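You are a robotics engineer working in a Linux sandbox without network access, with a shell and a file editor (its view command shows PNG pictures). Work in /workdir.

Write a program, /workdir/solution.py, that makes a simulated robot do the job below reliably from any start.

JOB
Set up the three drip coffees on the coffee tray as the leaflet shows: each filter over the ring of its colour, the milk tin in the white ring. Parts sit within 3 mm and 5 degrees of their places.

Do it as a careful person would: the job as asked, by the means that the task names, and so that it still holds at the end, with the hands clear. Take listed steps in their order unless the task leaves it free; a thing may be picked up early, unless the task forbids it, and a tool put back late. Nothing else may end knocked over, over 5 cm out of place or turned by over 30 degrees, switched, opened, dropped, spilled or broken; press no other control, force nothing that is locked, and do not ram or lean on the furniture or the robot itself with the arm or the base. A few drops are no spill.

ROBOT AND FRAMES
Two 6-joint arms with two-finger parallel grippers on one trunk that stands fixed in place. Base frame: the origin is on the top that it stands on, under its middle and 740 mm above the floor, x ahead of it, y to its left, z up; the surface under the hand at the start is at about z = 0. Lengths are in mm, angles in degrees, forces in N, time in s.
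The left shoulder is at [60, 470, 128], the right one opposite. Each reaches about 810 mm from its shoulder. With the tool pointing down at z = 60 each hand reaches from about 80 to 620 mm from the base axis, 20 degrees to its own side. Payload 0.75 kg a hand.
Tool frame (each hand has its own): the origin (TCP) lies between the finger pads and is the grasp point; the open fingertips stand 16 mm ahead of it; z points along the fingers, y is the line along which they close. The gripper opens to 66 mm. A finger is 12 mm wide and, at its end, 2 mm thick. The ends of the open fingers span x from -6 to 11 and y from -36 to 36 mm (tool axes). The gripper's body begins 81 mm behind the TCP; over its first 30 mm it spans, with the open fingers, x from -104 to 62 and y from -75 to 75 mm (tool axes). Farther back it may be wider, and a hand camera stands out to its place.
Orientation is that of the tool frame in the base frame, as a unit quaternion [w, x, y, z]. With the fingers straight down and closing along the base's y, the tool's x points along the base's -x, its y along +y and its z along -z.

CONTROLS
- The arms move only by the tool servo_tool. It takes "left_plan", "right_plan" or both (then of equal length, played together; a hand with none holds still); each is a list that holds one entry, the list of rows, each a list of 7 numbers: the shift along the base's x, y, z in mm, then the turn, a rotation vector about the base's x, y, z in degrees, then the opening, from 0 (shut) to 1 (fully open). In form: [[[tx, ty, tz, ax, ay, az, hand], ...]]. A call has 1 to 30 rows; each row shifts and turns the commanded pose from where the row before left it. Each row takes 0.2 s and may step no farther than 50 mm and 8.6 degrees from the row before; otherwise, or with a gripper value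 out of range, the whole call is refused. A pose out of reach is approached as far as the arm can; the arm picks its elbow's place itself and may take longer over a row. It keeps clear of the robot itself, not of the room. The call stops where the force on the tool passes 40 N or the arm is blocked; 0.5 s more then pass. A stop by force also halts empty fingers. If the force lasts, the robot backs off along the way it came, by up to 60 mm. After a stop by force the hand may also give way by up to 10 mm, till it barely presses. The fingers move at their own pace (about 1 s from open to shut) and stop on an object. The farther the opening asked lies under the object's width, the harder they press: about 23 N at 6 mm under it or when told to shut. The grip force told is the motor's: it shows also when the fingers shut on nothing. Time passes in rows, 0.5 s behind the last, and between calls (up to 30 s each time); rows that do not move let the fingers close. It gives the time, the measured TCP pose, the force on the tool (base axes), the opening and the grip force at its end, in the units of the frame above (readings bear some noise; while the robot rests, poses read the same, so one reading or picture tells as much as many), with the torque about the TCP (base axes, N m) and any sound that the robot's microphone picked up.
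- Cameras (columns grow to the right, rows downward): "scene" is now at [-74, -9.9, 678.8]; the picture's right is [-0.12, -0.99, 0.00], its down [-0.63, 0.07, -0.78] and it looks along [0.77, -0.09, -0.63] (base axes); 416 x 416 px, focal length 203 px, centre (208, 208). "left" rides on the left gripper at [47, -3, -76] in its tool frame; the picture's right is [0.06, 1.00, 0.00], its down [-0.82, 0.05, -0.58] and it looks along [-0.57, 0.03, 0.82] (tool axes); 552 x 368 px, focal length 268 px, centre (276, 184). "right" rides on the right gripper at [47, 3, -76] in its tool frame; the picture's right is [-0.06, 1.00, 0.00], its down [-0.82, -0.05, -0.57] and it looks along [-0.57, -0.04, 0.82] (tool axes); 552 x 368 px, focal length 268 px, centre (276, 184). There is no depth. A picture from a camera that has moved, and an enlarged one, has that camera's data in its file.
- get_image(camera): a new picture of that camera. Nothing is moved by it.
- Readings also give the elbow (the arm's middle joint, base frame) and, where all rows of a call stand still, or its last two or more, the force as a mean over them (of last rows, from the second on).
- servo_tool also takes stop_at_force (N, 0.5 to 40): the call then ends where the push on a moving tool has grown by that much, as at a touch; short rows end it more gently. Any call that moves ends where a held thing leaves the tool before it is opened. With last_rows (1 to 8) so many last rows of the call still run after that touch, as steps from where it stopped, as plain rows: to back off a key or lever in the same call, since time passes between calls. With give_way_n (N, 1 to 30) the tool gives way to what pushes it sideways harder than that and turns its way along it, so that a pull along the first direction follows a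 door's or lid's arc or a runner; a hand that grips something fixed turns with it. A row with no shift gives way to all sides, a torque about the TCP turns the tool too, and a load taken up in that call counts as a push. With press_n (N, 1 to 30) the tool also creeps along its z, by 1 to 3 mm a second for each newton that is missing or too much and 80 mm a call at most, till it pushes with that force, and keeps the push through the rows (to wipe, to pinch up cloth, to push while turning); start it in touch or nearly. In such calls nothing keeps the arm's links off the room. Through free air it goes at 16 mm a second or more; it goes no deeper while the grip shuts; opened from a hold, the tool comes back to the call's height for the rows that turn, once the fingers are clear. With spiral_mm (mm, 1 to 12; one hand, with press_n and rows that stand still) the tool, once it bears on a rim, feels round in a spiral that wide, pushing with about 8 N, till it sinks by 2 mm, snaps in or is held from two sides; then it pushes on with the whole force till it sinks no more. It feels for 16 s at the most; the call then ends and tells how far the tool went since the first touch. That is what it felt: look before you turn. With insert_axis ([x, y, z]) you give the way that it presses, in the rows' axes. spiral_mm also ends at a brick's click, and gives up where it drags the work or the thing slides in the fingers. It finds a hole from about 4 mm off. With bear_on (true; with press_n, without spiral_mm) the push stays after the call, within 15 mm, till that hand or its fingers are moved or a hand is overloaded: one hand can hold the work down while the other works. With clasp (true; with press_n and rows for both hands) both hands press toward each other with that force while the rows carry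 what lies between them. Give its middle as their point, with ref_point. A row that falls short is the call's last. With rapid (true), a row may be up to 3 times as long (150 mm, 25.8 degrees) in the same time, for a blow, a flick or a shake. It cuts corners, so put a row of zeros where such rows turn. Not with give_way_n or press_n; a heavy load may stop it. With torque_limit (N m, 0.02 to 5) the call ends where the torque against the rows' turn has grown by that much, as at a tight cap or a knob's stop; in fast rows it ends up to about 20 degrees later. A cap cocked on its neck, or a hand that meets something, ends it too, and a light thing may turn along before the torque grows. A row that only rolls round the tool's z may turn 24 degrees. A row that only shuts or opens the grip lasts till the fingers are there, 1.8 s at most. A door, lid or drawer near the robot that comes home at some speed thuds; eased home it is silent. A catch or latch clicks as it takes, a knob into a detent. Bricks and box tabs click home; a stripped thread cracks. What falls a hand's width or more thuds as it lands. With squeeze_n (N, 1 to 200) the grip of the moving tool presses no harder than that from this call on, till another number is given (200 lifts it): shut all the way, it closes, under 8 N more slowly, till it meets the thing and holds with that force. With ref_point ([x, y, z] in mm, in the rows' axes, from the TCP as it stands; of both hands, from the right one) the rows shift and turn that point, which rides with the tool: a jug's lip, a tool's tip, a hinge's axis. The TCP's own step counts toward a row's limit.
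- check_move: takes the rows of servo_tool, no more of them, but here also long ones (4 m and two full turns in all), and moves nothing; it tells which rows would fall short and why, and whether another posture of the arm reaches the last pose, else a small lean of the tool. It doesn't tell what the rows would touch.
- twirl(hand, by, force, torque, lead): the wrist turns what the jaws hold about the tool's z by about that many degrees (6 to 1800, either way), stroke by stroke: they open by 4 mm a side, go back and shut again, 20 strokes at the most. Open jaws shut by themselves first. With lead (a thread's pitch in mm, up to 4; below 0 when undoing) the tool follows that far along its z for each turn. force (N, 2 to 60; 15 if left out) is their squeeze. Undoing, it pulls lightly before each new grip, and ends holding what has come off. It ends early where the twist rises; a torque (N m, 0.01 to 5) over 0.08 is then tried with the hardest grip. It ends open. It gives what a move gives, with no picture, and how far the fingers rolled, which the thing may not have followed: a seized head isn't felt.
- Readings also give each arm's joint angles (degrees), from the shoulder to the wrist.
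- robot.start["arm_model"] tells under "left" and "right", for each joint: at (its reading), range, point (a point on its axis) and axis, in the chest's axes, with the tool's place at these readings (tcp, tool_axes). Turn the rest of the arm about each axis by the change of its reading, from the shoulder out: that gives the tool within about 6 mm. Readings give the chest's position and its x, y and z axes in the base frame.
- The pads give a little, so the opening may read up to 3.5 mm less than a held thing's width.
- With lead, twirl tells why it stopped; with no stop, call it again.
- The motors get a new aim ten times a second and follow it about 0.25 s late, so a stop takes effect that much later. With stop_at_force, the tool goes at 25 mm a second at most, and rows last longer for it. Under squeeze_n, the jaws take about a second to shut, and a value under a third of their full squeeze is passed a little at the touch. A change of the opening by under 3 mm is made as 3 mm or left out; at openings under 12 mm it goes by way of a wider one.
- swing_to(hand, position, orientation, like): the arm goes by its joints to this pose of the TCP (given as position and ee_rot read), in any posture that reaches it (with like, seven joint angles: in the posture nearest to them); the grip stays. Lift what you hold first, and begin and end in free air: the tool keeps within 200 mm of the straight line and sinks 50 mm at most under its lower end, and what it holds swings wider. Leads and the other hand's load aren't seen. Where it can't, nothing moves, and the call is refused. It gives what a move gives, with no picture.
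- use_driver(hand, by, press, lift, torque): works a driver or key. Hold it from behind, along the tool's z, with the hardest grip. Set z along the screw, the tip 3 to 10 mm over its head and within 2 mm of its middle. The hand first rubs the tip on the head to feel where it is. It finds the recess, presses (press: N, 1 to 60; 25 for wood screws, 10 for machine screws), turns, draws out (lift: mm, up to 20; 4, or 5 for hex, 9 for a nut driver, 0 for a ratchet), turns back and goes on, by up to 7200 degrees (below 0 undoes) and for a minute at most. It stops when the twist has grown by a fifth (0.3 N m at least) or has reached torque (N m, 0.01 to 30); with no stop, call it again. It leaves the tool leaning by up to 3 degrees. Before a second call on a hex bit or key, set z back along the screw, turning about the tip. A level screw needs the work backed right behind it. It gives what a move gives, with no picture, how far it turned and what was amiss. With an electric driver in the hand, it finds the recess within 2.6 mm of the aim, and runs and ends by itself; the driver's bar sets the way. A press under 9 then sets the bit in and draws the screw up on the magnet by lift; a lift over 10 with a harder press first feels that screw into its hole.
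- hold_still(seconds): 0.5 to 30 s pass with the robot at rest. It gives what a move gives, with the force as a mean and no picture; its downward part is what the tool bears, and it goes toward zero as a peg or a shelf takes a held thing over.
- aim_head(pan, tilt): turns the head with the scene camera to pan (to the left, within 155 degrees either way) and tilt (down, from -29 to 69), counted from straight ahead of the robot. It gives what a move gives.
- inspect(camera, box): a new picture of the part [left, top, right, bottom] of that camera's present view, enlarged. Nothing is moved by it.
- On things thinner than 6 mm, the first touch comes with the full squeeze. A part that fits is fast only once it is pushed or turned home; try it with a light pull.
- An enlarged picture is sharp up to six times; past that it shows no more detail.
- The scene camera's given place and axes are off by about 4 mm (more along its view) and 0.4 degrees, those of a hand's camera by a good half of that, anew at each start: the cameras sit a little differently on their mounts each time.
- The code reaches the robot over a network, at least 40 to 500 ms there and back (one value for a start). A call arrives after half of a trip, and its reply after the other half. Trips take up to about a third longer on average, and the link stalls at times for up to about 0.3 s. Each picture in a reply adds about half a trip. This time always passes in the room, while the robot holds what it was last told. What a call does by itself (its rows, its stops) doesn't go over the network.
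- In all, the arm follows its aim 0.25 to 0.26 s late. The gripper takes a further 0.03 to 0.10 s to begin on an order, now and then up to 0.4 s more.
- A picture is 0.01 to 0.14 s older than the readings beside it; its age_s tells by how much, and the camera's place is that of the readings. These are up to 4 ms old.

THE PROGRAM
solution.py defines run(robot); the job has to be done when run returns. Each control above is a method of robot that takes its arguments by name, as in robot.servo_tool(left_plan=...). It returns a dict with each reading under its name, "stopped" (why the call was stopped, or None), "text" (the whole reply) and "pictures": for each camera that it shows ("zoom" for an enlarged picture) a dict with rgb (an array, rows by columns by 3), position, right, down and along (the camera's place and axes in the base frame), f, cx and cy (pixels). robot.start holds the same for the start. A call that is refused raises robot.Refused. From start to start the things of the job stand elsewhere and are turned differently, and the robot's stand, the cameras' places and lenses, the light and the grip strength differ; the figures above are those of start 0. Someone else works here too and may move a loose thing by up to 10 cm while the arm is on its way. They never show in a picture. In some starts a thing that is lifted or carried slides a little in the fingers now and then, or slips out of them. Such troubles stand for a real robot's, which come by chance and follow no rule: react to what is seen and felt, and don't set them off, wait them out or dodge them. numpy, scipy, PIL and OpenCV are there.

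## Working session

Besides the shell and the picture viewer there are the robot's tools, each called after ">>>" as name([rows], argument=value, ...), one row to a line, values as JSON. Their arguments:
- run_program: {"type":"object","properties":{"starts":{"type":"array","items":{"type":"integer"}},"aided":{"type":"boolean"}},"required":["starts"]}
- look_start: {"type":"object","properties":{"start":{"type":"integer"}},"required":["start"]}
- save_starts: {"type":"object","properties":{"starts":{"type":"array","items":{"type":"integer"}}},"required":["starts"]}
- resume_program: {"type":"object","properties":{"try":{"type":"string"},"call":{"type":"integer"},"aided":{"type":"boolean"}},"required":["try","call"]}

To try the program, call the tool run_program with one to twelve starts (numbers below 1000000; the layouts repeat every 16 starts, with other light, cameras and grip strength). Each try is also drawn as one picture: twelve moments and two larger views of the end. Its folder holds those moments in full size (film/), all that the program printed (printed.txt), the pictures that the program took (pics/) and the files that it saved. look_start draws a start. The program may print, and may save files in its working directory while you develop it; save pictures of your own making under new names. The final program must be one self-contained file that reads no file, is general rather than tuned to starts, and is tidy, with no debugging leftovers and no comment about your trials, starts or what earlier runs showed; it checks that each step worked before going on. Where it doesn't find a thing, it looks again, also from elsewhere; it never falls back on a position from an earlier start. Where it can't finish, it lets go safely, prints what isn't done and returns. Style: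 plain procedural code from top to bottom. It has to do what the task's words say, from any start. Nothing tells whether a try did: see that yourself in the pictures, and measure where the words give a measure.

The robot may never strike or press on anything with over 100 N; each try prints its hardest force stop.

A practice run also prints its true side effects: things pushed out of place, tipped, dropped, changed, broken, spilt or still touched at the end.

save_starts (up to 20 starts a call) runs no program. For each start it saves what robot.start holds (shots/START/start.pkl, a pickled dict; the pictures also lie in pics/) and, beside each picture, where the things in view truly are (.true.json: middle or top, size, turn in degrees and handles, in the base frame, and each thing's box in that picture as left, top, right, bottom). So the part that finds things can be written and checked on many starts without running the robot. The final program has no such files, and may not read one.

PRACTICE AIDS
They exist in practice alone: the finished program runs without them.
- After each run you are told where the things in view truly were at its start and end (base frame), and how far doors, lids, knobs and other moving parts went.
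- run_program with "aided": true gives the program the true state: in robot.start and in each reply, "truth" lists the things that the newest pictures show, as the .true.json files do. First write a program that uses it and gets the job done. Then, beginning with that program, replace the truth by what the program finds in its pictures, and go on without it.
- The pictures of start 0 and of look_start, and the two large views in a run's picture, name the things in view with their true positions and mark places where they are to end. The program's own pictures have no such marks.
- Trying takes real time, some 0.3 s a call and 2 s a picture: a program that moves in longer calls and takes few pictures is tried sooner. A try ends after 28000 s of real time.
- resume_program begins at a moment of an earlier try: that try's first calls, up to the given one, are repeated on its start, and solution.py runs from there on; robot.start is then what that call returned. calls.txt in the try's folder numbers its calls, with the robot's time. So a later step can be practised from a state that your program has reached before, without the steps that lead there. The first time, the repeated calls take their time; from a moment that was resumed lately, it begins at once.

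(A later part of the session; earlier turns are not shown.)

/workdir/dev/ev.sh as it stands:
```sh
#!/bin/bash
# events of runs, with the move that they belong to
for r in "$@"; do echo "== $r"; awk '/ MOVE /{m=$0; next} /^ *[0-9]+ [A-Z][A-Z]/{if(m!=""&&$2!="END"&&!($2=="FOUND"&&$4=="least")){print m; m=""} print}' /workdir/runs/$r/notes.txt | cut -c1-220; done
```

>>> run_program(starts=[128,129,131,132,133,134,135,136,137,138,139,140])

```text
start 128: the program ran to its end; ended at 1084 s after 604 calls; force stops 0; side effects: none; picture: runs/025_start128/film.png
truly, at the start (base frame, mm): coffee tray middle [482.0, -20.0, 21.0], turned 90.0 degrees; small drip glass middle [408.0, -449.0, 44.0], turned -159.0 degrees; red drip plate middle [502.0, -277.0, 17.0], turned 90.0 degrees; red filter chamber middle [397.0, 139.0, 39.0], turned 180.0 degrees; coffee press disc middle [653.0, -69.0, 24.0], turned -146.0 degrees; red filter lid middle [590.0, 188.0, 23.0], turned 76.0 degrees; small drip glass middle [375.0, -281.0, 48.0], turned 84.0 degrees; gold drip plate middle [502.0, 139.0, 17.0], turned 90.0 degrees; gold filter chamber middle [397.0, -179.0, 39.0], turned 180.0 degrees; coffee press disc middle [607.0, -277.0, 24.0], turned 90.0 degrees; gold filter lid middle [649.0, -352.0, 23.0], turned 163.0 degrees; small drip glass middle [489.0, 252.0, 48.0], turned -20.0 degrees; teal drip plate middle [607.0, -179.0, 17.0], turned 90.0 degrees; teal filter chamber middle [494.0, -417.0, 39.0], turned 95.0 degrees; coffee press disc middle [682.0, 233.0, 20.0], turned -5.0 degrees; teal filter lid middle [588.0, 324.0, 23.0], turned 67.0 degrees
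truly, at the end (base frame, mm): coffee tray middle [482.0, -20.0, 21.0], turned 90.0 degrees; small drip glass middle [534.0, -72.0, 62.0], turned -154.0 degrees; red drip plate middle [431.0, -71.0, 105.0], turned 113.0 degrees; red filter chamber middle [430.0, -72.0, 135.0], turned 90.0 degrees; red filter lid middle [430.0, -72.0, 175.0], turned 48.0 degrees; small drip glass middle [429.0, -72.0, 62.0], turned 100.0 degrees; gold drip plate middle [430.0, 32.0, 105.0], turned 70.0 degrees; gold filter chamber middle [430.0, 31.0, 135.0], turned -90.0 degrees; gold filter lid middle [431.0, 32.0, 175.0], turned -155.0 degrees; small drip glass middle [430.0, 32.0, 62.0], turned -42.0 degrees; teal drip plate middle [535.0, -72.0, 105.0], turned 102.0 degrees; teal filter chamber middle [535.0, -72.0, 135.0], turned 90.0 degrees; teal filter lid middle [535.0, -72.0, 175.0], turned 1.0 degrees; orange t-shirt middle [313.0, 508.0, 32.0], its own corners (two of the hem, then the upper outer ends) [[317.0, 429.0, 1.0], [309.0, 501.0, 1.0], [411.0, 557.0, 1.0], [236.0, 453.0, 1.0]], the middle of its top edge [336.0, 592.0, 5.0], 20% lying open
The glass: it isn't where it was.
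The three coffees and the tin are set up.

start 129: the program ran to its end; ended at 1115 s after 751 calls; force stops 0; side effects: none; picture: runs/025_start129/film.png
truly, at the start (base frame, mm): coffee tray middle [482.0, -120.0, 21.0], turned 90.0 degrees; small drip glass middle [407.0, -514.0, 48.0], turned -143.0 degrees; red drip plate middle [505.0, -387.0, 17.0], turned -174.0 degrees; red filter chamber middle [397.0, 39.0, 39.0], turned 180.0 degrees; coffee press disc middle [532.0, -284.0, 24.0], turned -9.0 degrees; red filter lid middle [669.0, -38.0, 21.0], turned 145.0 degrees; small drip glass middle [355.0, -391.0, 48.0], turned -126.0 degrees; gold drip plate middle [502.0, 39.0, 17.0], turned 90.0 degrees; gold filter chamber middle [401.0, -299.0, 39.0], turned -6.0 degrees; coffee press disc middle [628.0, -412.0, 24.0], turned -177.0 degrees; gold filter lid middle [613.0, -547.0, 15.0], turned 148.0 degrees; small drip glass middle [604.0, 231.0, 48.0], turned -70.0 degrees; teal drip plate middle [667.0, -211.0, 15.0], turned 45.0 degrees; teal filter chamber middle [502.0, -475.0, 39.0], turned 180.0 degrees; coffee press disc middle [319.0, 170.0, 20.0], turned 58.0 degrees; teal filter lid middle [593.0, 135.0, 23.0], turned 179.0 degrees
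truly, at the end (base frame, mm): coffee tray middle [482.0, -120.0, 21.0], turned 90.0 degrees; small drip glass middle [534.0, -173.0, 62.0], turned -103.0 degrees; red drip plate middle [431.0, -174.0, 105.0], turned 163.0 degrees; red filter chamber middle [431.0, -173.0, 135.0], turned 89.0 degrees; red filter lid middle [430.0, -173.0, 175.0], turned 118.0 degrees; small drip glass middle [430.0, -173.0, 62.0], turned -102.0 degrees; gold drip plate middle [430.0, -68.0, 105.0], turned 70.0 degrees; gold filter chamber middle [429.0, -68.0, 135.0], turned 90.0 degrees; gold filter lid middle [430.0, -68.0, 175.0], turned -158.0 degrees; small drip glass middle [431.0, -69.0, 62.0], turned -164.0 degrees; teal drip plate middle [533.0, -173.0, 105.0], turned 51.0 degrees; teal filter chamber middle [534.0, -173.0, 135.0], turned -90.0 degrees; coffee press disc middle [535.0, -172.0, 142.0], turned 19.0 degrees; teal filter lid middle [534.0, -172.0, 175.0], turned 127.0 degrees; small milk tin middle [534.0, -69.0, 48.0], turned -105.0 degrees; orange t-shirt middle [313.0, 408.0, 32.0], its own corners (two of the hem, then the upper outer ends) [[317.0, 329.0, 1.0], [309.0, 401.0, 1.0], [411.0, 457.0, 1.0], [236.0, 353.0, 1.0]], the middle of its top edge [336.0, 492.0, 5.0], 20% lying open
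The red lid: it slipped out.
The glass: it slipped out.
The disc: it slipped out.
The three coffees and the tin are set up.

start 131: the program ran to its end; ended at 888 s after 582 calls; force stops 0; side effects: none; picture: runs/025_start131/film.png
truly, at the start (base frame, mm): coffee tray middle [482.0, -20.0, 21.0], turned 90.0 degrees; small drip glass middle [458.0, -447.0, 40.0], turned -160.0 degrees; red drip plate middle [462.0, -307.0, 17.0], turned 85.0 degrees; red filter chamber middle [628.0, 148.0, 39.0], turned 130.0 degrees; coffee press disc middle [552.0, -188.0, 24.0], turned -23.0 degrees; red filter lid middle [649.0, 21.0, 23.0], turned -75.0 degrees; small drip glass middle [369.0, -280.0, 48.0], turned -101.0 degrees; gold drip plate middle [502.0, 139.0, 17.0], turned 90.0 degrees; gold filter chamber middle [397.0, -179.0, 39.0], turned 180.0 degrees; coffee press disc middle [594.0, -275.0, 24.0], turned 144.0 degrees; small drip glass middle [403.0, 211.0, 48.0], turned 3.0 degrees; teal drip plate middle [644.0, -110.0, 17.0], turned 95.0 degrees; teal filter chamber middle [533.0, -436.0, 36.0], turned -94.0 degrees; coffee press disc middle [646.0, 304.0, 24.0], turned -59.0 degrees; teal filter lid middle [502.0, 237.0, 23.0], turned 90.0 degrees; small milk tin middle [331.0, 344.0, 32.0], turned 76.0 degrees
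truly, at the end (base frame, mm): coffee tray middle [482.0, -20.0, 21.0], turned 90.0 degrees; small drip glass middle [534.0, -71.0, 62.0], turned -123.0 degrees; red drip plate middle [430.0, -73.0, 105.0], turned 110.0 degrees; red filter chamber middle [430.0, -72.0, 135.0], turned 88.0 degrees; coffee press disc middle [533.0, -71.0, 142.0], turned -13.0 degrees; red filter lid middle [429.0, -72.0, 175.0], turned -80.0 degrees; small drip glass middle [431.0, -72.0, 62.0], turned -85.0 degrees; gold drip plate middle [430.0, 32.0, 105.0], turned 77.0 degrees; gold filter chamber middle [431.0, 32.0, 135.0], turned -89.0 degrees; gold filter lid middle [431.0, 32.0, 175.0], turned 161.0 degrees; small drip glass middle [430.0, 32.0, 62.0], turned -10.0 degrees; teal drip plate middle [534.0, -72.0, 105.0], turned 68.0 degrees; teal filter chamber middle [533.0, -72.0, 135.0], turned -90.0 degrees; coffee press disc middle [429.0, 32.0, 142.0], turned -93.0 degrees; teal filter lid middle [533.0, -72.0, 175.0], turned 102.0 degrees; small milk tin middle [535.0, 31.0, 48.0], turned 50.0 degrees
The three coffees and the tin are set up.

start 132: the program ran to its end; ended at 1026 s after 564 calls; force stops 0; side effects: none; picture: runs/025_start132/film.png
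truly, at the start (base frame, mm): coffee tray middle [482.0, -70.0, 21.0], turned 90.0 degrees; small drip glass middle [403.0, -458.0, 48.0], turned 119.0 degrees; red drip plate middle [502.0, -327.0, 17.0], turned 90.0 degrees; red filter chamber middle [397.0, 89.0, 39.0], turned 180.0 degrees; coffee press disc middle [486.0, -236.0, 24.0], turned -82.0 degrees; red filter lid middle [658.0, 106.0, 23.0], turned -149.0 degrees; small drip glass middle [361.0, -358.0, 48.0], turned 120.0 degrees; gold drip plate middle [502.0, 89.0, 17.0], turned 90.0 degrees; gold filter chamber middle [397.0, -229.0, 39.0], turned 180.0 degrees; coffee press disc middle [607.0, -327.0, 24.0], turned 90.0 degrees; small drip glass middle [346.0, 192.0, 48.0], turned 60.0 degrees; teal drip plate middle [667.0, -202.0, 15.0], turned -26.0 degrees; teal filter chamber middle [518.0, -483.0, 36.0], turned -115.0 degrees; coffee press disc middle [672.0, 222.0, 22.0], turned 165.0 degrees; teal filter lid middle [502.0, 187.0, 23.0], turned 90.0 degrees; small milk tin middle [371.0, 305.0, 34.0], turned -22.0 degrees
truly, at the end (base frame, mm): coffee tray middle [482.0, -70.0, 21.0], turned 90.0 degrees; red drip plate middle [431.0, -122.0, 105.0], turned 115.0 degrees; red filter chamber middle [431.0, -123.0, 135.0], turned 89.0 degrees; red filter lid middle [430.0, -122.0, 175.0], turned -175.0 degrees; small drip glass middle [430.0, -123.0, 62.0], turned 143.0 degrees; gold drip plate middle [431.0, -18.0, 105.0], turned 77.0 degrees; gold filter chamber middle [430.0, -18.0, 135.0], turned -90.0 degrees; gold filter lid middle [430.0, -19.0, 175.0], turned 43.0 degrees; small drip glass middle [430.0, -18.0, 62.0], turned 50.0 degrees; teal drip plate middle [533.0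, -124.0, 105.0], turned -13.0 degrees; teal filter chamber middle [532.0, -124.0, 135.0], turned -91.0 degrees; teal filter lid middle [532.0, -124.0, 175.0], turned 54.0 degrees; orange t-shirt middle [313.0, 458.0, 32.0], its own corners (two of the hem, then the upper outer ends) [[317.0, 379.0, 1.0], [309.0, 451.0, 1.0], [411.0, 507.0, 1.0], [236.0, 403.0, 1.0]], the middle of its top edge [336.0, 542.0, 5.0], 20% lying open
The three coffees and the tin are set up.

start 133: the program ran to its end; ended at 948 s after 600 calls; force stops 0; side effects: none; picture: runs/025_start133/film.png
truly, at the start (base frame, mm): coffee tray middle [482.0, -20.0, 21.0], turned 90.0 degrees; small drip glass middle [371.0, -386.0, 48.0], turned 62.0 degrees; red drip plate middle [502.0, -277.0, 17.0], turned 90.0 degrees; red filter chamber middle [397.0, 139.0, 39.0], turned 180.0 degrees; coffee press disc middle [502.0, -179.0, 24.0], turned 90.0 degrees; red filter lid middle [655.0, 161.0, 23.0], turned 114.0 degrees; small drip glass middle [371.0, -280.0, 48.0], turned 4.0 degrees; gold drip plate middle [502.0, 139.0, 17.0], turned 90.0 degrees; gold filter chamber middle [397.0, -179.0, 39.0], turned 180.0 degrees; coffee press disc middle [624.0, -311.0, 24.0], turned 175.0 degrees; gold filter lid middle [647.0, -417.0, 23.0], turned 73.0 degrees; small drip glass middle [566.0, 358.0, 48.0], turned -13.0 degrees; teal drip plate middle [649.0, -184.0, 17.0], turned 102.0 degrees; teal filter chamber middle [506.0, -405.0, 39.0], turned 134.0 degrees; coffee press disc middle [633.0, 266.0, 24.0], turned -179.0 degrees; teal filter lid middle [323.0, 267.0, 19.0], turned 16.0 degrees
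truly, at the end (base frame, mm): coffee tray middle [482.0, -20.0, 21.0], turned 90.0 degrees; small drip glass middle [534.0, -72.0, 62.0], turned 85.0 degrees; red drip plate middle [430.0, -72.0, 105.0], turned 114.0 degrees; red filter chamber middle [429.0, -72.0, 135.0], turned 90.0 degrees; red filter lid middle [429.0, -72.0, 175.0], turned 86.0 degrees; small drip glass middle [431.0, -72.0, 62.0], turned 20.0 degrees; gold drip plate middle [430.0, 33.0, 105.0], turned 70.0 degrees; gold filter chamber middle [430.0, 34.0, 135.0], turned -90.0 degrees; gold filter lid middle [430.0, 33.0, 175.0], turned 122.0 degrees; small drip glass middle [430.0, 33.0, 62.0], turned -51.0 degrees; teal drip plate middle [534.0, -72.0, 105.0], turned 117.0 degrees; teal filter chamber middle [535.0, -73.0, 135.0], turned 91.0 degrees; teal filter lid middle [534.0, -73.0, 175.0], turned 36.0 degrees; orange t-shirt middle [313.0, 508.0, 32.0], its own corners (two of the hem, then the upper outer ends) [[317.0, 429.0, 1.0], [309.0, 501.0, 1.0], [411.0, 557.0, 1.0], [236.0, 453.0, 1.0]], the middle of its top edge [336.0, 592.0, 5.0], 20% lying open
The glass: it isn't where it was.
The three coffees and the tin are set up.

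start 134: the program ran to its end; ended at 845 s after 527 calls; force stops 0; side effects: none; picture: runs/025_start134/film.png
truly, at the start (base frame, mm): coffee tray middle [482.0, -20.0, 21.0], turned 90.0 degrees; small drip glass middle [357.0, -402.0, 48.0], turned -60.0 degrees; red drip plate middle [502.0, -277.0, 17.0], turned 90.0 degrees; red filter chamber middle [388.0, 192.0, 39.0], turned -113.0 degrees; coffee press disc middle [502.0, -179.0, 24.0], turned 90.0 degrees; red filter lid middle [681.0, 73.0, 19.0], turned -167.0 degrees; small drip glass middle [372.0, -310.0, 48.0], turned 129.0 degrees; gold drip plate middle [502.0, 139.0, 17.0], turned 90.0 degrees; gold filter chamber middle [384.0, -219.0, 39.0], turned 7.0 degrees; coffee press disc middle [587.0, -275.0, 24.0], turned 157.0 degrees; gold filter lid middle [634.0, -376.0, 23.0], turned -135.0 degrees; small drip glass middle [607.0, 236.0, 48.0], turned -155.0 degrees; teal drip plate middle [649.0, -107.0, 17.0], turned -159.0 degrees; teal filter chamber middle [520.0, -403.0, 39.0], turned 69.0 degrees; coffee press disc middle [618.0, 334.0, 24.0], turned -36.0 degrees; teal filter lid middle [502.0, 237.0, 23.0], turned 90.0 degrees
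truly, at the end (base frame, mm): coffee tray middle [482.0, -20.0, 21.0], turned 90.0 degrees; red drip plate middle [430.0, -72.0, 105.0], turned 114.0 degrees; red filter chamber middle [430.0, -73.0, 135.0], turned -92.0 degrees; red filter lid middle [430.0, -73.0, 175.0], turned 169.0 degrees; small drip glass middle [431.0, -72.0, 62.0], turned 149.0 degrees; gold drip plate middle [430.0, 32.0, 105.0], turned 77.0 degrees; gold filter chamber middle [430.0, 31.0, 135.0], turned 91.0 degrees; gold filter lid middle [431.0, 32.0, 175.0], turned -91.0 degrees; small drip glass middle [430.0, 32.0, 62.0], turned 178.0 degrees; teal drip plate middle [533.0, -73.0, 105.0], turned 174.0 degrees; teal filter chamber middle [533.0, -73.0, 135.0], turned 87.0 degrees; teal filter lid middle [533.0, -73.0, 175.0], turned 22.0 degrees; orange t-shirt middle [313.0, 508.0, 32.0], its own corners (two of the hem, then the upper outer ends) [[317.0, 429.0, 1.0], [309.0, 501.0, 1.0], [411.0, 557.0, 1.0], [236.0, 453.0, 1.0]], the middle of its top edge [336.0, 592.0, 5.0], 20% lying open
The three coffees and the tin are set up.

start 135: the program ran to its end; ended at 976 s after 551 calls; force stops 0; side effects: none; picture: runs/025_start135/film.png
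truly, at the start (base frame, mm): coffee tray middle [482.0, -20.0, 21.0], turned 90.0 degrees; small drip glass middle [365.0, -443.0, 44.0], turned -145.0 degrees; red drip plate middle [502.0, -277.0, 17.0], turned 90.0 degrees; red filter chamber middle [361.0, 181.0, 39.0], turned -73.0 degrees; coffee press disc middle [502.0, -179.0, 24.0], turned 90.0 degrees; red filter lid middle [638.0, 159.0, 23.0], turned 34.0 degrees; small drip glass middle [376.0, -279.0, 48.0], turned 177.0 degrees; gold drip plate middle [502.0, 139.0, 17.0], turned 90.0 degrees; gold filter chamber middle [382.0, -178.0, 39.0], turned -82.0 degrees; coffee press disc middle [592.0, -290.0, 24.0], turned -81.0 degrees; gold filter lid middle [618.0, -446.0, 15.0], turned -123.0 degrees; small drip glass middle [470.0, 240.0, 48.0], turned -75.0 degrees; teal drip plate middle [660.0, -137.0, 17.0], turned 149.0 degrees; teal filter chamber middle [506.0, -413.0, 39.0], turned -24.0 degrees; coffee press disc middle [684.0, 291.0, 20.0], turned -36.0 degrees; teal filter lid middle [551.0, 326.0, 23.0], turned 90.0 degrees
truly, at the end (base frame, mm): coffee tray middle [482.0, -20.0, 21.0], turned 90.0 degrees; small drip glass middle [533.0, -72.0, 62.0], turned -110.0 degrees; red drip plate middle [430.0, -72.0, 105.0], turned 113.0 degrees; red filter chamber middle [430.0, -72.0, 135.0], turned -90.0 degrees; red filter lid middle [430.0, -73.0, 175.0], turned 6.0 degrees; small drip glass middle [431.0, -71.0, 62.0], turned -167.0 degrees; gold drip plate middle [430.0, 32.0, 105.0], turned 77.0 degrees; gold filter chamber middle [430.0, 33.0, 135.0], turned -91.0 degrees; gold filter lid middle [430.0, 32.0, 175.0], turned -72.0 degrees; small drip glass middle [430.0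, 31.0, 62.0], turned -96.0 degrees; teal drip plate middle [534.0, -72.0, 105.0], turned 153.0 degrees; teal filter chamber middle [534.0, -73.0, 135.0], turned 90.0 degrees; teal filter lid middle [534.0, -72.0, 175.0], turned 59.0 degrees; orange t-shirt middle [313.0, 508.0, 32.0], its own corners (two of the hem, then the upper outer ends) [[317.0, 429.0, 1.0], [309.0, 501.0, 1.0], [411.0, 557.0, 1.0], [236.0, 453.0, 1.0]], the middle of its top edge [336.0, 592.0, 5.0], 20% lying open
The three coffees and the tin are set up.

start 136: the program ran to its end; ended at 987 s after 594 calls; force stops 0; side effects: none; picture: runs/025_start136/film.png
truly, at the start (base frame, mm): coffee tray middle [482.0, -20.0, 21.0], turned 90.0 degrees; small drip glass middle [380.0, -436.0, 45.0], turned -63.0 degrees; red drip plate middle [502.0, -277.0, 17.0], turned 90.0 degrees; red filter chamber middle [397.0, 139.0, 39.0], turned 180.0 degrees; coffee press disc middle [536.0, -166.0, 24.0], turned 173.0 degrees; red filter lid middle [661.0, -23.0, 23.0], turned 41.0 degrees; small drip glass middle [401.0, -321.0, 48.0], turned -81.0 degrees; gold drip plate middle [502.0, 139.0, 17.0], turned 90.0 degrees; gold filter chamber middle [397.0, -179.0, 39.0], turned 180.0 degrees; coffee press disc middle [607.0, -277.0, 24.0], turned 90.0 degrees; gold filter lid middle [617.0, -415.0, 23.0], turned 132.0 degrees; small drip glass middle [549.0, 373.0, 48.0], turned -161.0 degrees; teal drip plate middle [671.0, -159.0, 14.0], turned -152.0 degrees; teal filter chamber middle [492.0, -450.0, 31.0], turned -93.0 degrees; coffee press disc middle [655.0, 300.0, 24.0], turned 138.0 degrees; teal filter lid middle [502.0, 237.0, 23.0], turned 90.0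 degrees
truly, at the end (base frame, mm): coffee tray middle [482.0, -20.0, 21.0], turned 90.0 degrees; small drip glass middle [534.0, -72.0, 62.0], turned -32.0 degrees; red drip plate middle [430.0, -72.0, 105.0], turned 113.0 degrees; red filter chamber middle [429.0, -72.0, 135.0], turned 89.0 degrees; coffee press disc middle [532.0, -73.0, 142.0], turned 180.0 degrees; red filter lid middle [429.0, -71.0, 175.0], turned 31.0 degrees; small drip glass middle [430.0, -72.0, 62.0], turned -55.0 degrees; gold drip plate middle [430.0, 32.0, 105.0], turned 69.0 degrees; gold filter chamber middle [430.0, 33.0, 135.0], turned -90.0 degrees; coffee press disc middle [430.0, -72.0, 142.0], turned 119.0 degrees; gold filter lid middle [430.0, 32.0, 175.0], turned -179.0 degrees; small drip glass middle [431.0, 32.0, 62.0], turned 161.0 degrees; teal drip plate middle [534.0, -72.0, 105.0], turned -141.0 degrees; teal filter chamber middle [533.0, -72.0, 135.0], turned -91.0 degrees; coffee press disc middle [429.0, 32.0, 142.0], turned 104.0 degrees; teal filter lid middle [534.0, -72.0, 175.0], turned 66.0 degrees
The teal lid: it isn't where it was.
The three coffees and the tin are set up.

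start 137: the program ran to its end; ended at 1137 s after 777 calls; force stops 0; side effects: none; picture: runs/025_start137/film.png
truly, at the start (base frame, mm): coffee tray middle [482.0, -20.0, 21.0], turned 90.0 degrees; small drip glass middle [368.0, -454.0, 40.0], turned 47.0 degrees; red drip plate middle [482.0, -293.0, 17.0], turned 9.0 degrees; red filter chamber middle [400.0, 201.0, 39.0], turned 49.0 degrees; coffee press disc middle [680.0, -86.0, 20.0], turned 65.0 degrees; red filter lid middle [672.0, 66.0, 20.0], turned 70.0 degrees; small drip glass middle [387.0, -336.0, 48.0], turned 0.0 degrees; gold drip plate middle [502.0, 139.0, 17.0], turned 90.0 degrees; gold filter chamber middle [397.0, -179.0, 39.0], turned 180.0 degrees; coffee press disc middle [607.0, -277.0, 24.0], turned 90.0 degrees; gold filter lid middle [607.0, -375.0, 23.0], turned 90.0 degrees; small drip glass middle [558.0, 365.0, 48.0], turned -20.0 degrees; teal drip plate middle [607.0, -179.0, 17.0], turned 90.0 degrees; teal filter chamber middle [485.0, -416.0, 39.0], turned -169.0 degrees; coffee press disc middle [607.0, 237.0, 24.0], turned 90.0 degrees; teal filter lid middle [529.0, 250.0, 23.0], turned 148.0 degrees
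truly, at the end (base frame, mm): coffee tray middle [482.0, -20.0, 21.0], turned 90.0 degrees; red drip plate middle [430.0, -71.0, 105.0], turned 35.0 degrees; red filter chamber middle [430.0, -72.0, 135.0], turned 88.0 degrees; red filter lid middle [430.0, -72.0, 175.0], turned 55.0 degrees; small drip glass middle [430.0, -73.0, 62.0], turned 61.0 degrees; gold drip plate middle [430.0, 32.0, 105.0], turned 73.0 degrees; gold filter chamber middle [429.0, 32.0, 135.0], turned -90.0 degrees; gold filter lid middle [430.0, 32.0, 175.0], turned 134.0 degrees; small drip glass middle [430.0, 32.0, 62.0], turned -58.0 degrees; teal drip plate middle [533.0, -71.0, 105.0], turned 101.0 degrees; teal filter chamber middle [533.0, -71.0, 135.0], turned -91.0 degrees; teal filter lid middle [533.0, -72.0, 175.0], turned 79.0 degrees; orange t-shirt middle [313.0, 508.0, 32.0], its own corners (two of the hem, then the upper outer ends) [[317.0, 429.0, 1.0], [309.0, 501.0, 1.0], [411.0, 557.0, 1.0], [236.0, 453.0, 1.0]], the middle of its top edge [336.0, 592.0, 5.0], 20% lying open
The disc: things have moved.
The glass: it slipped out.
The glass: it isn't where it was.
The glass: it isn't where it was let go.
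The teal chamber: it slipped out.
Not done: the disc at the teal ring is off its place.

start 138: the program ran to its end; ended at 1103 s after 563 calls; force stops 0; side effects: none; picture: runs/025_start138/film.png
truly, at the start (base frame, mm): coffee tray middle [482.0, -70.0, 21.0], turned 90.0 degrees; small drip glass middle [397.0, -425.0, 48.0], turned 90.0 degrees; red drip plate middle [512.0, -334.0, 17.0], turned 105.0 degrees; red filter chamber middle [397.0, 89.0, 39.0], turned 180.0 degrees; coffee press disc middle [673.0, -154.0, 22.0], turned 115.0 degrees; red filter lid middle [653.0, 45.0, 23.0], turned 4.0 degrees; small drip glass middle [397.0, -327.0, 48.0], turned 90.0 degrees; gold drip plate middle [502.0, 89.0, 17.0], turned 90.0 degrees; gold filter chamber middle [396.0, -254.0, 39.0], turned 175.0 degrees; coffee press disc middle [626.0, -390.0, 24.0], turned 61.0 degrees; gold filter lid middle [591.0, -499.0, 15.0], turned 49.0 degrees; small drip glass middle [317.0, 259.0, 44.0], turned 48.0 degrees; teal drip plate middle [628.0, -293.0, 17.0], turned 170.0 degrees; teal filter chamber middle [480.0, -468.0, 39.0], turned 105.0 degrees; coffee press disc middle [417.0, 204.0, 24.0], turned -4.0 degrees; teal filter lid middle [502.0, 187.0, 23.0], turned 90.0 degrees
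truly, at the end (base frame, mm): coffee tray middle [482.0, -70.0, 21.0], turned 90.0 degrees; red drip plate middle [430.0, -122.0, 105.0], turned 132.0 degrees; red filter chamber middle [430.0, -123.0, 135.0], turned 90.0 degrees; red filter lid middle [430.0, -123.0, 175.0], turned -11.0 degrees; small drip glass middle [429.0, -122.0, 62.0], turned 98.0 degrees; gold drip plate middle [431.0, -19.0, 105.0], turned 73.0 degrees; gold filter chamber middle [431.0, -19.0, 135.0], turned -90.0 degrees; gold filter lid middle [430.0, -18.0, 175.0], turned 103.0 degrees; small drip glass middle [430.0, -18.0, 62.0], turned 34.0 degrees; teal drip plate middle [534.0, -122.0, 105.0], turned -171.0 degrees; teal filter chamber middle [534.0, -122.0, 135.0], turned 90.0 degrees; teal filter lid middle [534.0, -123.0, 175.0], turned 71.0 degrees; orange t-shirt middle [313.0, 458.0, 32.0], its own corners (two of the hem, then the upper outer ends) [[317.0, 379.0, 1.0], [309.0, 451.0, 1.0], [411.0, 507.0, 1.0], [236.0, 403.0, 1.0]], the middle of its top edge [336.0, 542.0, 5.0], 20% lying open
The three coffees and the tin are set up.

start 139: the program ran to its end; ended at 969 s after 612 calls; force stops 0; side effects: none; picture: runs/025_start139/film.png
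truly, at the start (base frame, mm): coffee tray middle [490.0, -24.0, 21.0], turned 90.0 degrees; small drip glass middle [384.0, -413.0, 48.0], turned 6.0 degrees; red drip plate middle [529.0, -289.0, 17.0], turned -77.0 degrees; red filter chamber middle [406.0, 135.0, 39.0], turned 180.0 degrees; coffee press disc middle [485.0, 138.0, 24.0], turned 88.0 degrees; red filter lid middle [608.0, 150.0, 23.0], turned -76.0 degrees; small drip glass middle [403.0, -281.0, 48.0], turned 90.0 degrees; gold drip plate middle [663.0, -21.0, 17.0], turned -149.0 degrees; gold filter chamber middle [404.0, -183.0, 39.0], turned 180.0 degrees; coffee press disc middle [613.0, -282.0, 24.0], turned 90.0 degrees; gold filter lid middle [612.0, -380.0, 23.0], turned 90.0 degrees; small drip glass middle [364.0, 242.0, 48.0], turned -52.0 degrees; teal drip plate middle [614.0, -184.0, 17.0], turned 90.0 degrees; teal filter chamber middle [517.0, -412.0, 39.0], turned 171.0 degrees; coffee press disc middle [559.0, 369.0, 24.0], turned 165.0 degrees; teal filter lid middle [597.0, 257.0, 23.0], turned -154.0 degrees
truly, at the end (base frame, mm): coffee tray middle [490.0, -24.0, 21.0], turned 90.0 degrees; small drip glass middle [541.0, -77.0, 62.0], turned 35.0 degrees; red drip plate middle [438.0, -76.0, 105.0], turned -53.0 degrees; red filter chamber middle [437.0, -77.0, 135.0], turned -92.0 degrees; red filter lid middle [437.0, -77.0, 175.0], turned -102.0 degrees; small drip glass middle [438.0, -76.0, 62.0], turned 107.0 degrees; gold drip plate middle [439.0, 28.0, 105.0], turned -91.0 degrees; gold filter chamber middle [439.0, 28.0, 135.0], turned -90.0 degrees; gold filter lid middle [439.0, 28.0, 175.0], turned 133.0 degrees; small drip glass middle [438.0,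 29.0, 62.0], turned -65.0 degrees; teal drip plate middle [541.0, -76.0, 105.0], turned 101.0 degrees; teal filter chamber middle [541.0, -77.0, 135.0], turned -90.0 degrees; teal filter lid middle [541.0, -77.0, 175.0], turned -165.0 degrees; orange t-shirt middle [313.0, 508.0, 32.0], its own corners (two of the hem, then the upper outer ends) [[317.0, 429.0, 1.0], [309.0, 501.0, 1.0], [411.0, 557.0, 1.0], [236.0, 453.0, 1.0]], the middle of its top edge [336.0, 592.0, 5.0], 20% lying open; coffee leaflet middle [201.0, -89.0, 133.0], turned 82.0 degrees
The tin: it isn't where it was.
The tin: things have moved.
The three coffees and the tin are set up.

start 140: the program ran to its end; ended at 1052 s after 693 calls; force stops 0; side effects: none; picture: runs/025_start140/film.png
truly, at the start (base frame, mm): coffee tray middle [482.0, -20.0, 21.0], turned 90.0 degrees; small drip glass middle [360.0, -408.0, 48.0], turned -169.0 degrees; red drip plate middle [502.0, -277.0, 17.0], turned 90.0 degrees; red filter chamber middle [390.0, 150.0, 39.0], turned 16.0 degrees; coffee press disc middle [523.0, -196.0, 24.0], turned -100.0 degrees; red filter lid middle [651.0, 34.0, 23.0], turned 22.0 degrees; small drip glass middle [397.0, -277.0, 48.0], turned 90.0 degrees; gold drip plate middle [502.0, 139.0, 17.0], turned 90.0 degrees; gold filter chamber middle [397.0, -179.0, 39.0], turned 180.0 degrees; coffee press disc middle [601.0, -312.0, 24.0], turned -114.0 degrees; small drip glass middle [313.0, 360.0, 44.0], turned 93.0 degrees; teal drip plate middle [674.0, -186.0, 14.0], turned -119.0 degrees; teal filter chamber middle [527.0, -409.0, 39.0], turned -104.0 degrees; coffee press disc middle [590.0, 252.0, 24.0], turned -169.0 degrees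; teal filter lid middle [674.0, 228.0, 20.0], turned -76.0 degrees; small milk tin middle [581.0, 347.0, 34.0], turned 155.0 degrees
truly, at the end (base frame, mm): coffee tray middle [482.0, -20.0, 21.0], turned 90.0 degrees; small drip glass middle [534.0, -72.0, 62.0], turned -142.0 degrees; red drip plate middle [432.0, -72.0, 105.0], turned 113.0 degrees; red filter chamber middle [430.0, -72.0, 135.0], turned 91.0 degrees; red filter lid middle [430.0, -72.0, 175.0], turned 3.0 degrees; small drip glass middle [430.0, -71.0, 62.0], turned 107.0 degrees; gold drip plate middle [430.0, 33.0, 105.0], turned 77.0 degrees; gold filter chamber middle [430.0, 32.0, 135.0], turned -91.0 degrees; gold filter lid middle [431.0, 32.0, 175.0], turned 8.0 degrees; small drip glass middle [430.0, 32.0, 62.0], turned 65.0 degrees; teal drip plate middle [535.0, -73.0, 105.0], turned -105.0 degrees; teal filter chamber middle [536.0, -72.0, 135.0], turned -90.0 degrees; teal filter lid middle [535.0, -72.0, 175.0], turned -103.0 degrees; orange t-shirt middle [313.0, 508.0, 32.0], its own corners (two of the hem, then the upper outer ends) [[317.0, 429.0, 1.0], [309.0, 501.0, 1.0], [411.0, 557.0, 1.0], [236.0, 453.0, 1.0]], the middle of its top edge [336.0, 592.0, 5.0], 20% lying open; coffee leaflet middle [196.0, -134.0, 133.0], turned 87.0 degrees
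The three coffees and the tin are set up.
```

```bash
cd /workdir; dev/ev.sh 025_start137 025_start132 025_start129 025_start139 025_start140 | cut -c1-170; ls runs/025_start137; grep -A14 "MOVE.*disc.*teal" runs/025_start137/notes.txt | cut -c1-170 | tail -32
```

```text
== 025_start137
 13 FOUND 16 least 0.60
 22 DOUBT lid:red [663.5  63.8   5.2]
 24 DOUBT lid:red [663.5  63.8   5.2]
 24 MOVE t46 disc: [678. -89.   5.] -> [ 537. -228.    9.] right lean 55 take 0 put -16 cost 36
 26 DOUBT lid:red [670.8  63.    5.2]
 26 TROUBLE things have moved
 26 RESURVEY
145 MOVE t236 glass: [ 369. -457.   -0.] -> teal right lean 24 take 0 put 0 cost 2
149 AGAIN glass: 0.44>0.44 [0. 0. 0.] [0. 0. 0.]
169 MOVE t276 glass: [560. 362.   8.] -> gold left lean 14 take 0 put 0 cost 1
173 AGAIN glass: 0.59>0.59 [0. 0. 0.] [0. 0. 0.]
194 AGAIN glass: 0.58>0.58 [0. 0. 0.] [0. 0. 0.]
194 MOVE t317 glass: [ 388. -339.    8.] -> red right lean 8 take 0 put 0 cost 0
207 STOPPED servo_tool stopped in row 10 (right hand): the held thing left the tool; the commanded pose is now the measured one
208 FORGET glass: [ 384.  -341.5   88.5]
210 TROUBLE it slipped out
210 RESURVEY
244 FOUND []
244 FOUND [('glass:', [402.0, -401.0, 35.0], [0.33, -0.94, 0.04], 0.84)]
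244 MOVE t352 glass: [ 389. -363.   33.] -> [ 393. -354.   16.] right lean 80 take -65 put -24 cost 14
246 AGAIN glass: 0.36>0.36 [0. 0. 0.] [0. 0. 0.]
246 FORGET glass: [ 388.2 -362.2   32.6]
246 TROUBLE it isn't where it was
246 RESURVEY
280 FOUND []
280 FOUND [('glass:', [402.0, -401.0, 35.0], [0.33, -0.94, 0.04], 0.69)]
282 AGAIN glass: 0.51>0.51 [0. 0. 0.] [0. 0. 0.]
282 MOVE t434 glass: [ 388. -363.   33.] -> [ 393. -354.   14.] right lean 74 take -60 put -24 cost 10
284 AGAIN glass: 0.42>0.42 [0. 0. 0.] [0. 0. 0.]
307 AGAIN glass: 0.35>0.35 [0. 0. 0.] [0. 0. 0.]
307 FORGET glass: [ 394.4 -354.     8.4]
307 TROUBLE it isn't where it was let go
307 RESURVEY
341 FOUND []
341 FOUND [('glass:', [405.0, -365.0, 35.0], [0.83, -0.55, -0.02], 0.71)]
343 AGAIN glass: 0.22>0.22 [0. 0. 0.] [0. 0. 0.]
343 FORGET glass: [ 371.9 -343.    35.3]
343 FOUND [('glass:', [393.0, -357.0, 48.0], [0.0, 0.0, 1.0], 0.64)]
345 AGAIN glass: 0.58>0.58 [0. 0. 0.] [0. 0. 0.]
442 MOVE t703 chamber:teal [ 486. -420.    7.] -> teal right lean 32 take -36 put 11 cost 5
454 STOPPED servo_tool stopped in row 8 (right hand): the held thing left the tool; the commanded pose is now the measured one
455 FORGET chamber:teal [ 486.8 -419.2   92.2]
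457 TROUBLE it slipped out
457 RESURVEY
491 FOUND [('chamber:teal', [485.0, -437.0, 36.0], [0.01, -0.31, 0.95], 0.98)]
718 MOVE t1086 lid:red [671.  63.   5.] -> red left lean 61 take 0 put 8 cost 28
742 RESURVEY
777 END cpu 263
== 025_start132
 15 FOUND 16 least 0.64
155 MOVE t346 glass: [350. 196.   7.] -> gold left lean 24 take 0 put 0 cost 2
159 AGAIN glass: 0.60>0.60 [0. 0. 0.] [0. 0. 0.]
486 MOVE t942 lid:red [661. 111.   8.] -> red left lean 48 take 0 put 0 cost 14
511 RESURVEY
564 END cpu 73
== 025_start129
 15 FOUND 16 least 0.70
 83 MOVE t170 lid:red [666. -42.   7.] -> [ 483. -123.   28.] right lean 67 take 0 put -16 cost 49
 92 STOPPED servo_tool stopped in row 6 (right hand): the held thing left the tool; the commanded pose is now the measured one
 93 STOPPED swing_to stopped (right hand): the held thing left the tool; the commanded pose is now the measured one
 93 FORGET lid:red [668.  -40.3  30.9]
 95 TROUBLE it slipped out
 95 RESURVEY
143 FOUND [('lid:red', [681.0, -40.0, 19.0], [0.22, -0.0, 0.98], 0.86)]
219 MOVE t378 glass: [607. 227.   8.] -> gold left lean 32 take 0 put 0 cost 4
232 STOPPED servo_tool stopped in row 10 (left hand): the held thing left the tool; the commanded pose is now the measured one
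233 FORGET glass: [551.9 132.1  66. ]
235 TROUBLE it slipped out
235 RESURVEY
282 FOUND []
282 FOUND [('glass:', [632.0, 214.0, 33.0], [0.81, 0.58, 0.08], 0.9)]
465 MOVE t767 disc: [ 532. -287.    8.] -> teal right lean 19 take 0 put 0 cost 2
474 STOPPED servo_tool stopped in row 9 (right hand): the held thing left the tool; the commanded pose is now the measured one
475 FORGET disc: [ 531.9 -287.8   93.7]
477 TROUBLE it slipped out
477 RESURVEY
524 FOUND [('disc:', [531.0, -287.0, 24.0], [-0.0, 0.0, 1.0], 0.99)]
682 MOVE t1064 lid:red [ 588. -473.    8.] -> red right lean 8 take 0 put 0 cost 0
704 RESURVEY
751 END cpu 159
== 025_start139
 15 FOUND 16 least 0.66
 44 MOVE t94 tin: [374. 343.   8.] -> white left lean 32 take 0 put 0 cost 3
 49 AGAIN tin: 0.11>0.11 [0. 0. 0.] [0. 0. 0.]
 49 FORGET tin: [374.4 343.3   8. ]
 49 TROUBLE it isn't where it was
 49 RESURVEY
 96 FOUND []
 96 FOUND [('tin:', [442.0, 278.0, 43.0], [-0.54, -0.23, 0.81], 0.54)]
 98 AGAIN tin: 0.22>0.68 [ -4.7 -19.9  -8.6] [-20.4   1.9 -11.7]
 98 MOVE t164 tin: [451. 264.  14.] -> white left lean 32 take -84 put 0 cost 9
101 AGAIN tin: 0.23>0.82 [-23.3   7.8  -5.5] [10.  30.9  0.2]
101 TROUBLE things have moved
101 RESURVEY
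540 MOVE t897 lid:red [607. 152.   8.] -> red left lean 40 take 0 put 0 cost 8
564 RESURVEY
612 END cpu 111
== 025_start140
 13 FOUND 16 least 0.67
 66 MOVE t139 glass: [ 360. -406.    8.] -> teal right lean 24 take 0 put 0 cost 2
 70 AGAIN glass: 0.45>0.68 [-5.  -0.7  4.7] [-1.   0.   0.1]
100 AGAIN glass: 0.59>0.75 [-1.3 -1.1  2.6] [-1.1  1.2  0.2]
100 REDO off [-0.3 -0.5] dz 4.8 tilt 2.1  doesn't sit level
100 MOVE t194 glass: [535. -71.  27.] -> teal right lean 28 take 0 put 0 cost 2
134 AGAIN glass: 0.60>0.75 [-1.3 -1.3  2.6] [-1.3  1.1  0.1]
134 REDO off [-0.1 -1.1] dz 5.0 tilt 1.6  doesn't sit level
134 MOVE t232 glass: [535. -72.  27.] -> teal right lean 28 take 0 put 0 cost 2
173 REDO off [1.1 0.4] dz 2.5 tilt 2.1  doesn't sit level
173 MOVE t276 glass: [536. -70.  25.] -> teal right lean 24 take 0 put 0 cost 2
175 AGAIN glass: 0.56>0.77 [-1.3 -1.   2.7] [-1.   1.3 -0. ]
241 MOVE t366 glass: [ 398. -275.    8.] -> red right lean 8 take 0 put 0 cost 0
245 AGAIN glass: 0.48>0.73 [-2.2 -0.8  4.3] [-1.2 -0.5  0.2]
264 MOVE t409 plate:teal [ 674. -185.    5.] -> teal right lean 44 take 0 put 0 cost 10
266 AGAIN plate:teal 0.38>0.81 [ 0.7 -2.1 12.4] [-0.8 -2.2  0.2]
289 EASE FAILED 11 [0.2 0.6 2. ] tilt 0.7
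371 MOVE t567 chamber:teal [ 527. -408.    8.] -> teal right lean 32 take 16 put -3 cost 4
373 AGAIN chamber:teal 0.59>0.85 [-3.8 -1.6  4.3] [-0.6 -0.2 -0. ]
411 AGAIN chamber:teal 0.59>0.72 [ 0.3 -0.3 -0.4] [-1.3  1.5  1.6]
604 MOVE t936 lid:gold [ 625. -407.    8.] -> gold right lean 36 take 0 put 0 cost 5
608 AGAIN lid:gold 0.51>0.91 [-4.2 -1.5  4.2] [-0.9 -2.2 -0.1]
629 MOVE t984 lid:red [485. 244.   8.] -> red left lean 40 take -16 put 0 cost 7
654 RESURVEY
693 END cpu 64
calls.txt
film
film.png
log.pkl
notes.txt
pics
printed.txt
solution.py
569 MOVE t863 disc: [ 608. -280.    8.] -> teal right lean 32 take 0 put 0 cost 9
573    look f0.71 d[-0.  -0.3  0.1] [0. 0. 0.] disc 0.94 [-0.4 -0.2  0.4] [ 0.  -0.1  0. ]
578    ease 4 [ 0.1 -0.2 -0.3] tilt 0.7
581    look f0.55 d[ 0.  0. -0.] [ 0. -0.  0.] held 0.89 [ 0.1 -0.1  0.2] [ 0.3 -0.2 -0.1] w11.8
584    look f0.64 d[-0.3  0.3  0.3] [0.1 0.  0. ] held 0.81 [ 0.1 -0.2 -0.2] [ 0.4  0.2 -0.2] w11.8 chamber 0.69 [ 0.   0.1 -0. ] [-0.  0. -0.]
599    ease 15 [1.  0.1 0.2] tilt 0.8
600    look f0.74 d[ 0.1  0.1 -0.1] [-0.  -0.1  0. ] held 0.86 [ 0.6  0.1 -1.3] [-0.4 -0.2  0.2] w12.0 chamber 0.73 [ 0.  -0.2  0.1] [ 0.1  0.1 -0. ]
600    ease 0 [ 0.1 -0.4  0.8] tilt 0.5
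603    look f0.75 d[ 0.  -0.1 -0.1] [-0.  0.  0.] disc 0.81 [1.1 1.2 0.8] [ 0.7 -0.1  0. ]
603    ok off [1.7 2.5] dz 0.8 tilt 0.7  is off its place
603 MOVE t911 disc: [609. 234.   8.] -> gold left lean 19 take 0 put 0 cost 4
608    look f0.78 d[ 0.  -0.1 -0.1] [-0. -0. -0.] disc 0.95 [-0.   0.2  0.2] [-0.1 -0.  -0. ]
614    ease 5 [ 0.3 -0.2  0.3] tilt 0.2
617    look f0.00 d[-0.  0.  0.] [-0. -0. -0.] held 0.89 [-0.4  0.1  0.4] [ 0.2 -0.2  0. ] w12.0
620    look f0.73 d[0.5 0.  0.1] [ 0.  -0.1  0. ] held 0.88 [ 0.1 -0.1 -0.3] [ 0.3  0.1 -0.1] w12.0 chamber 0.85 [0.2 0.4 0.2] [-0.   0.1  0. ]
```

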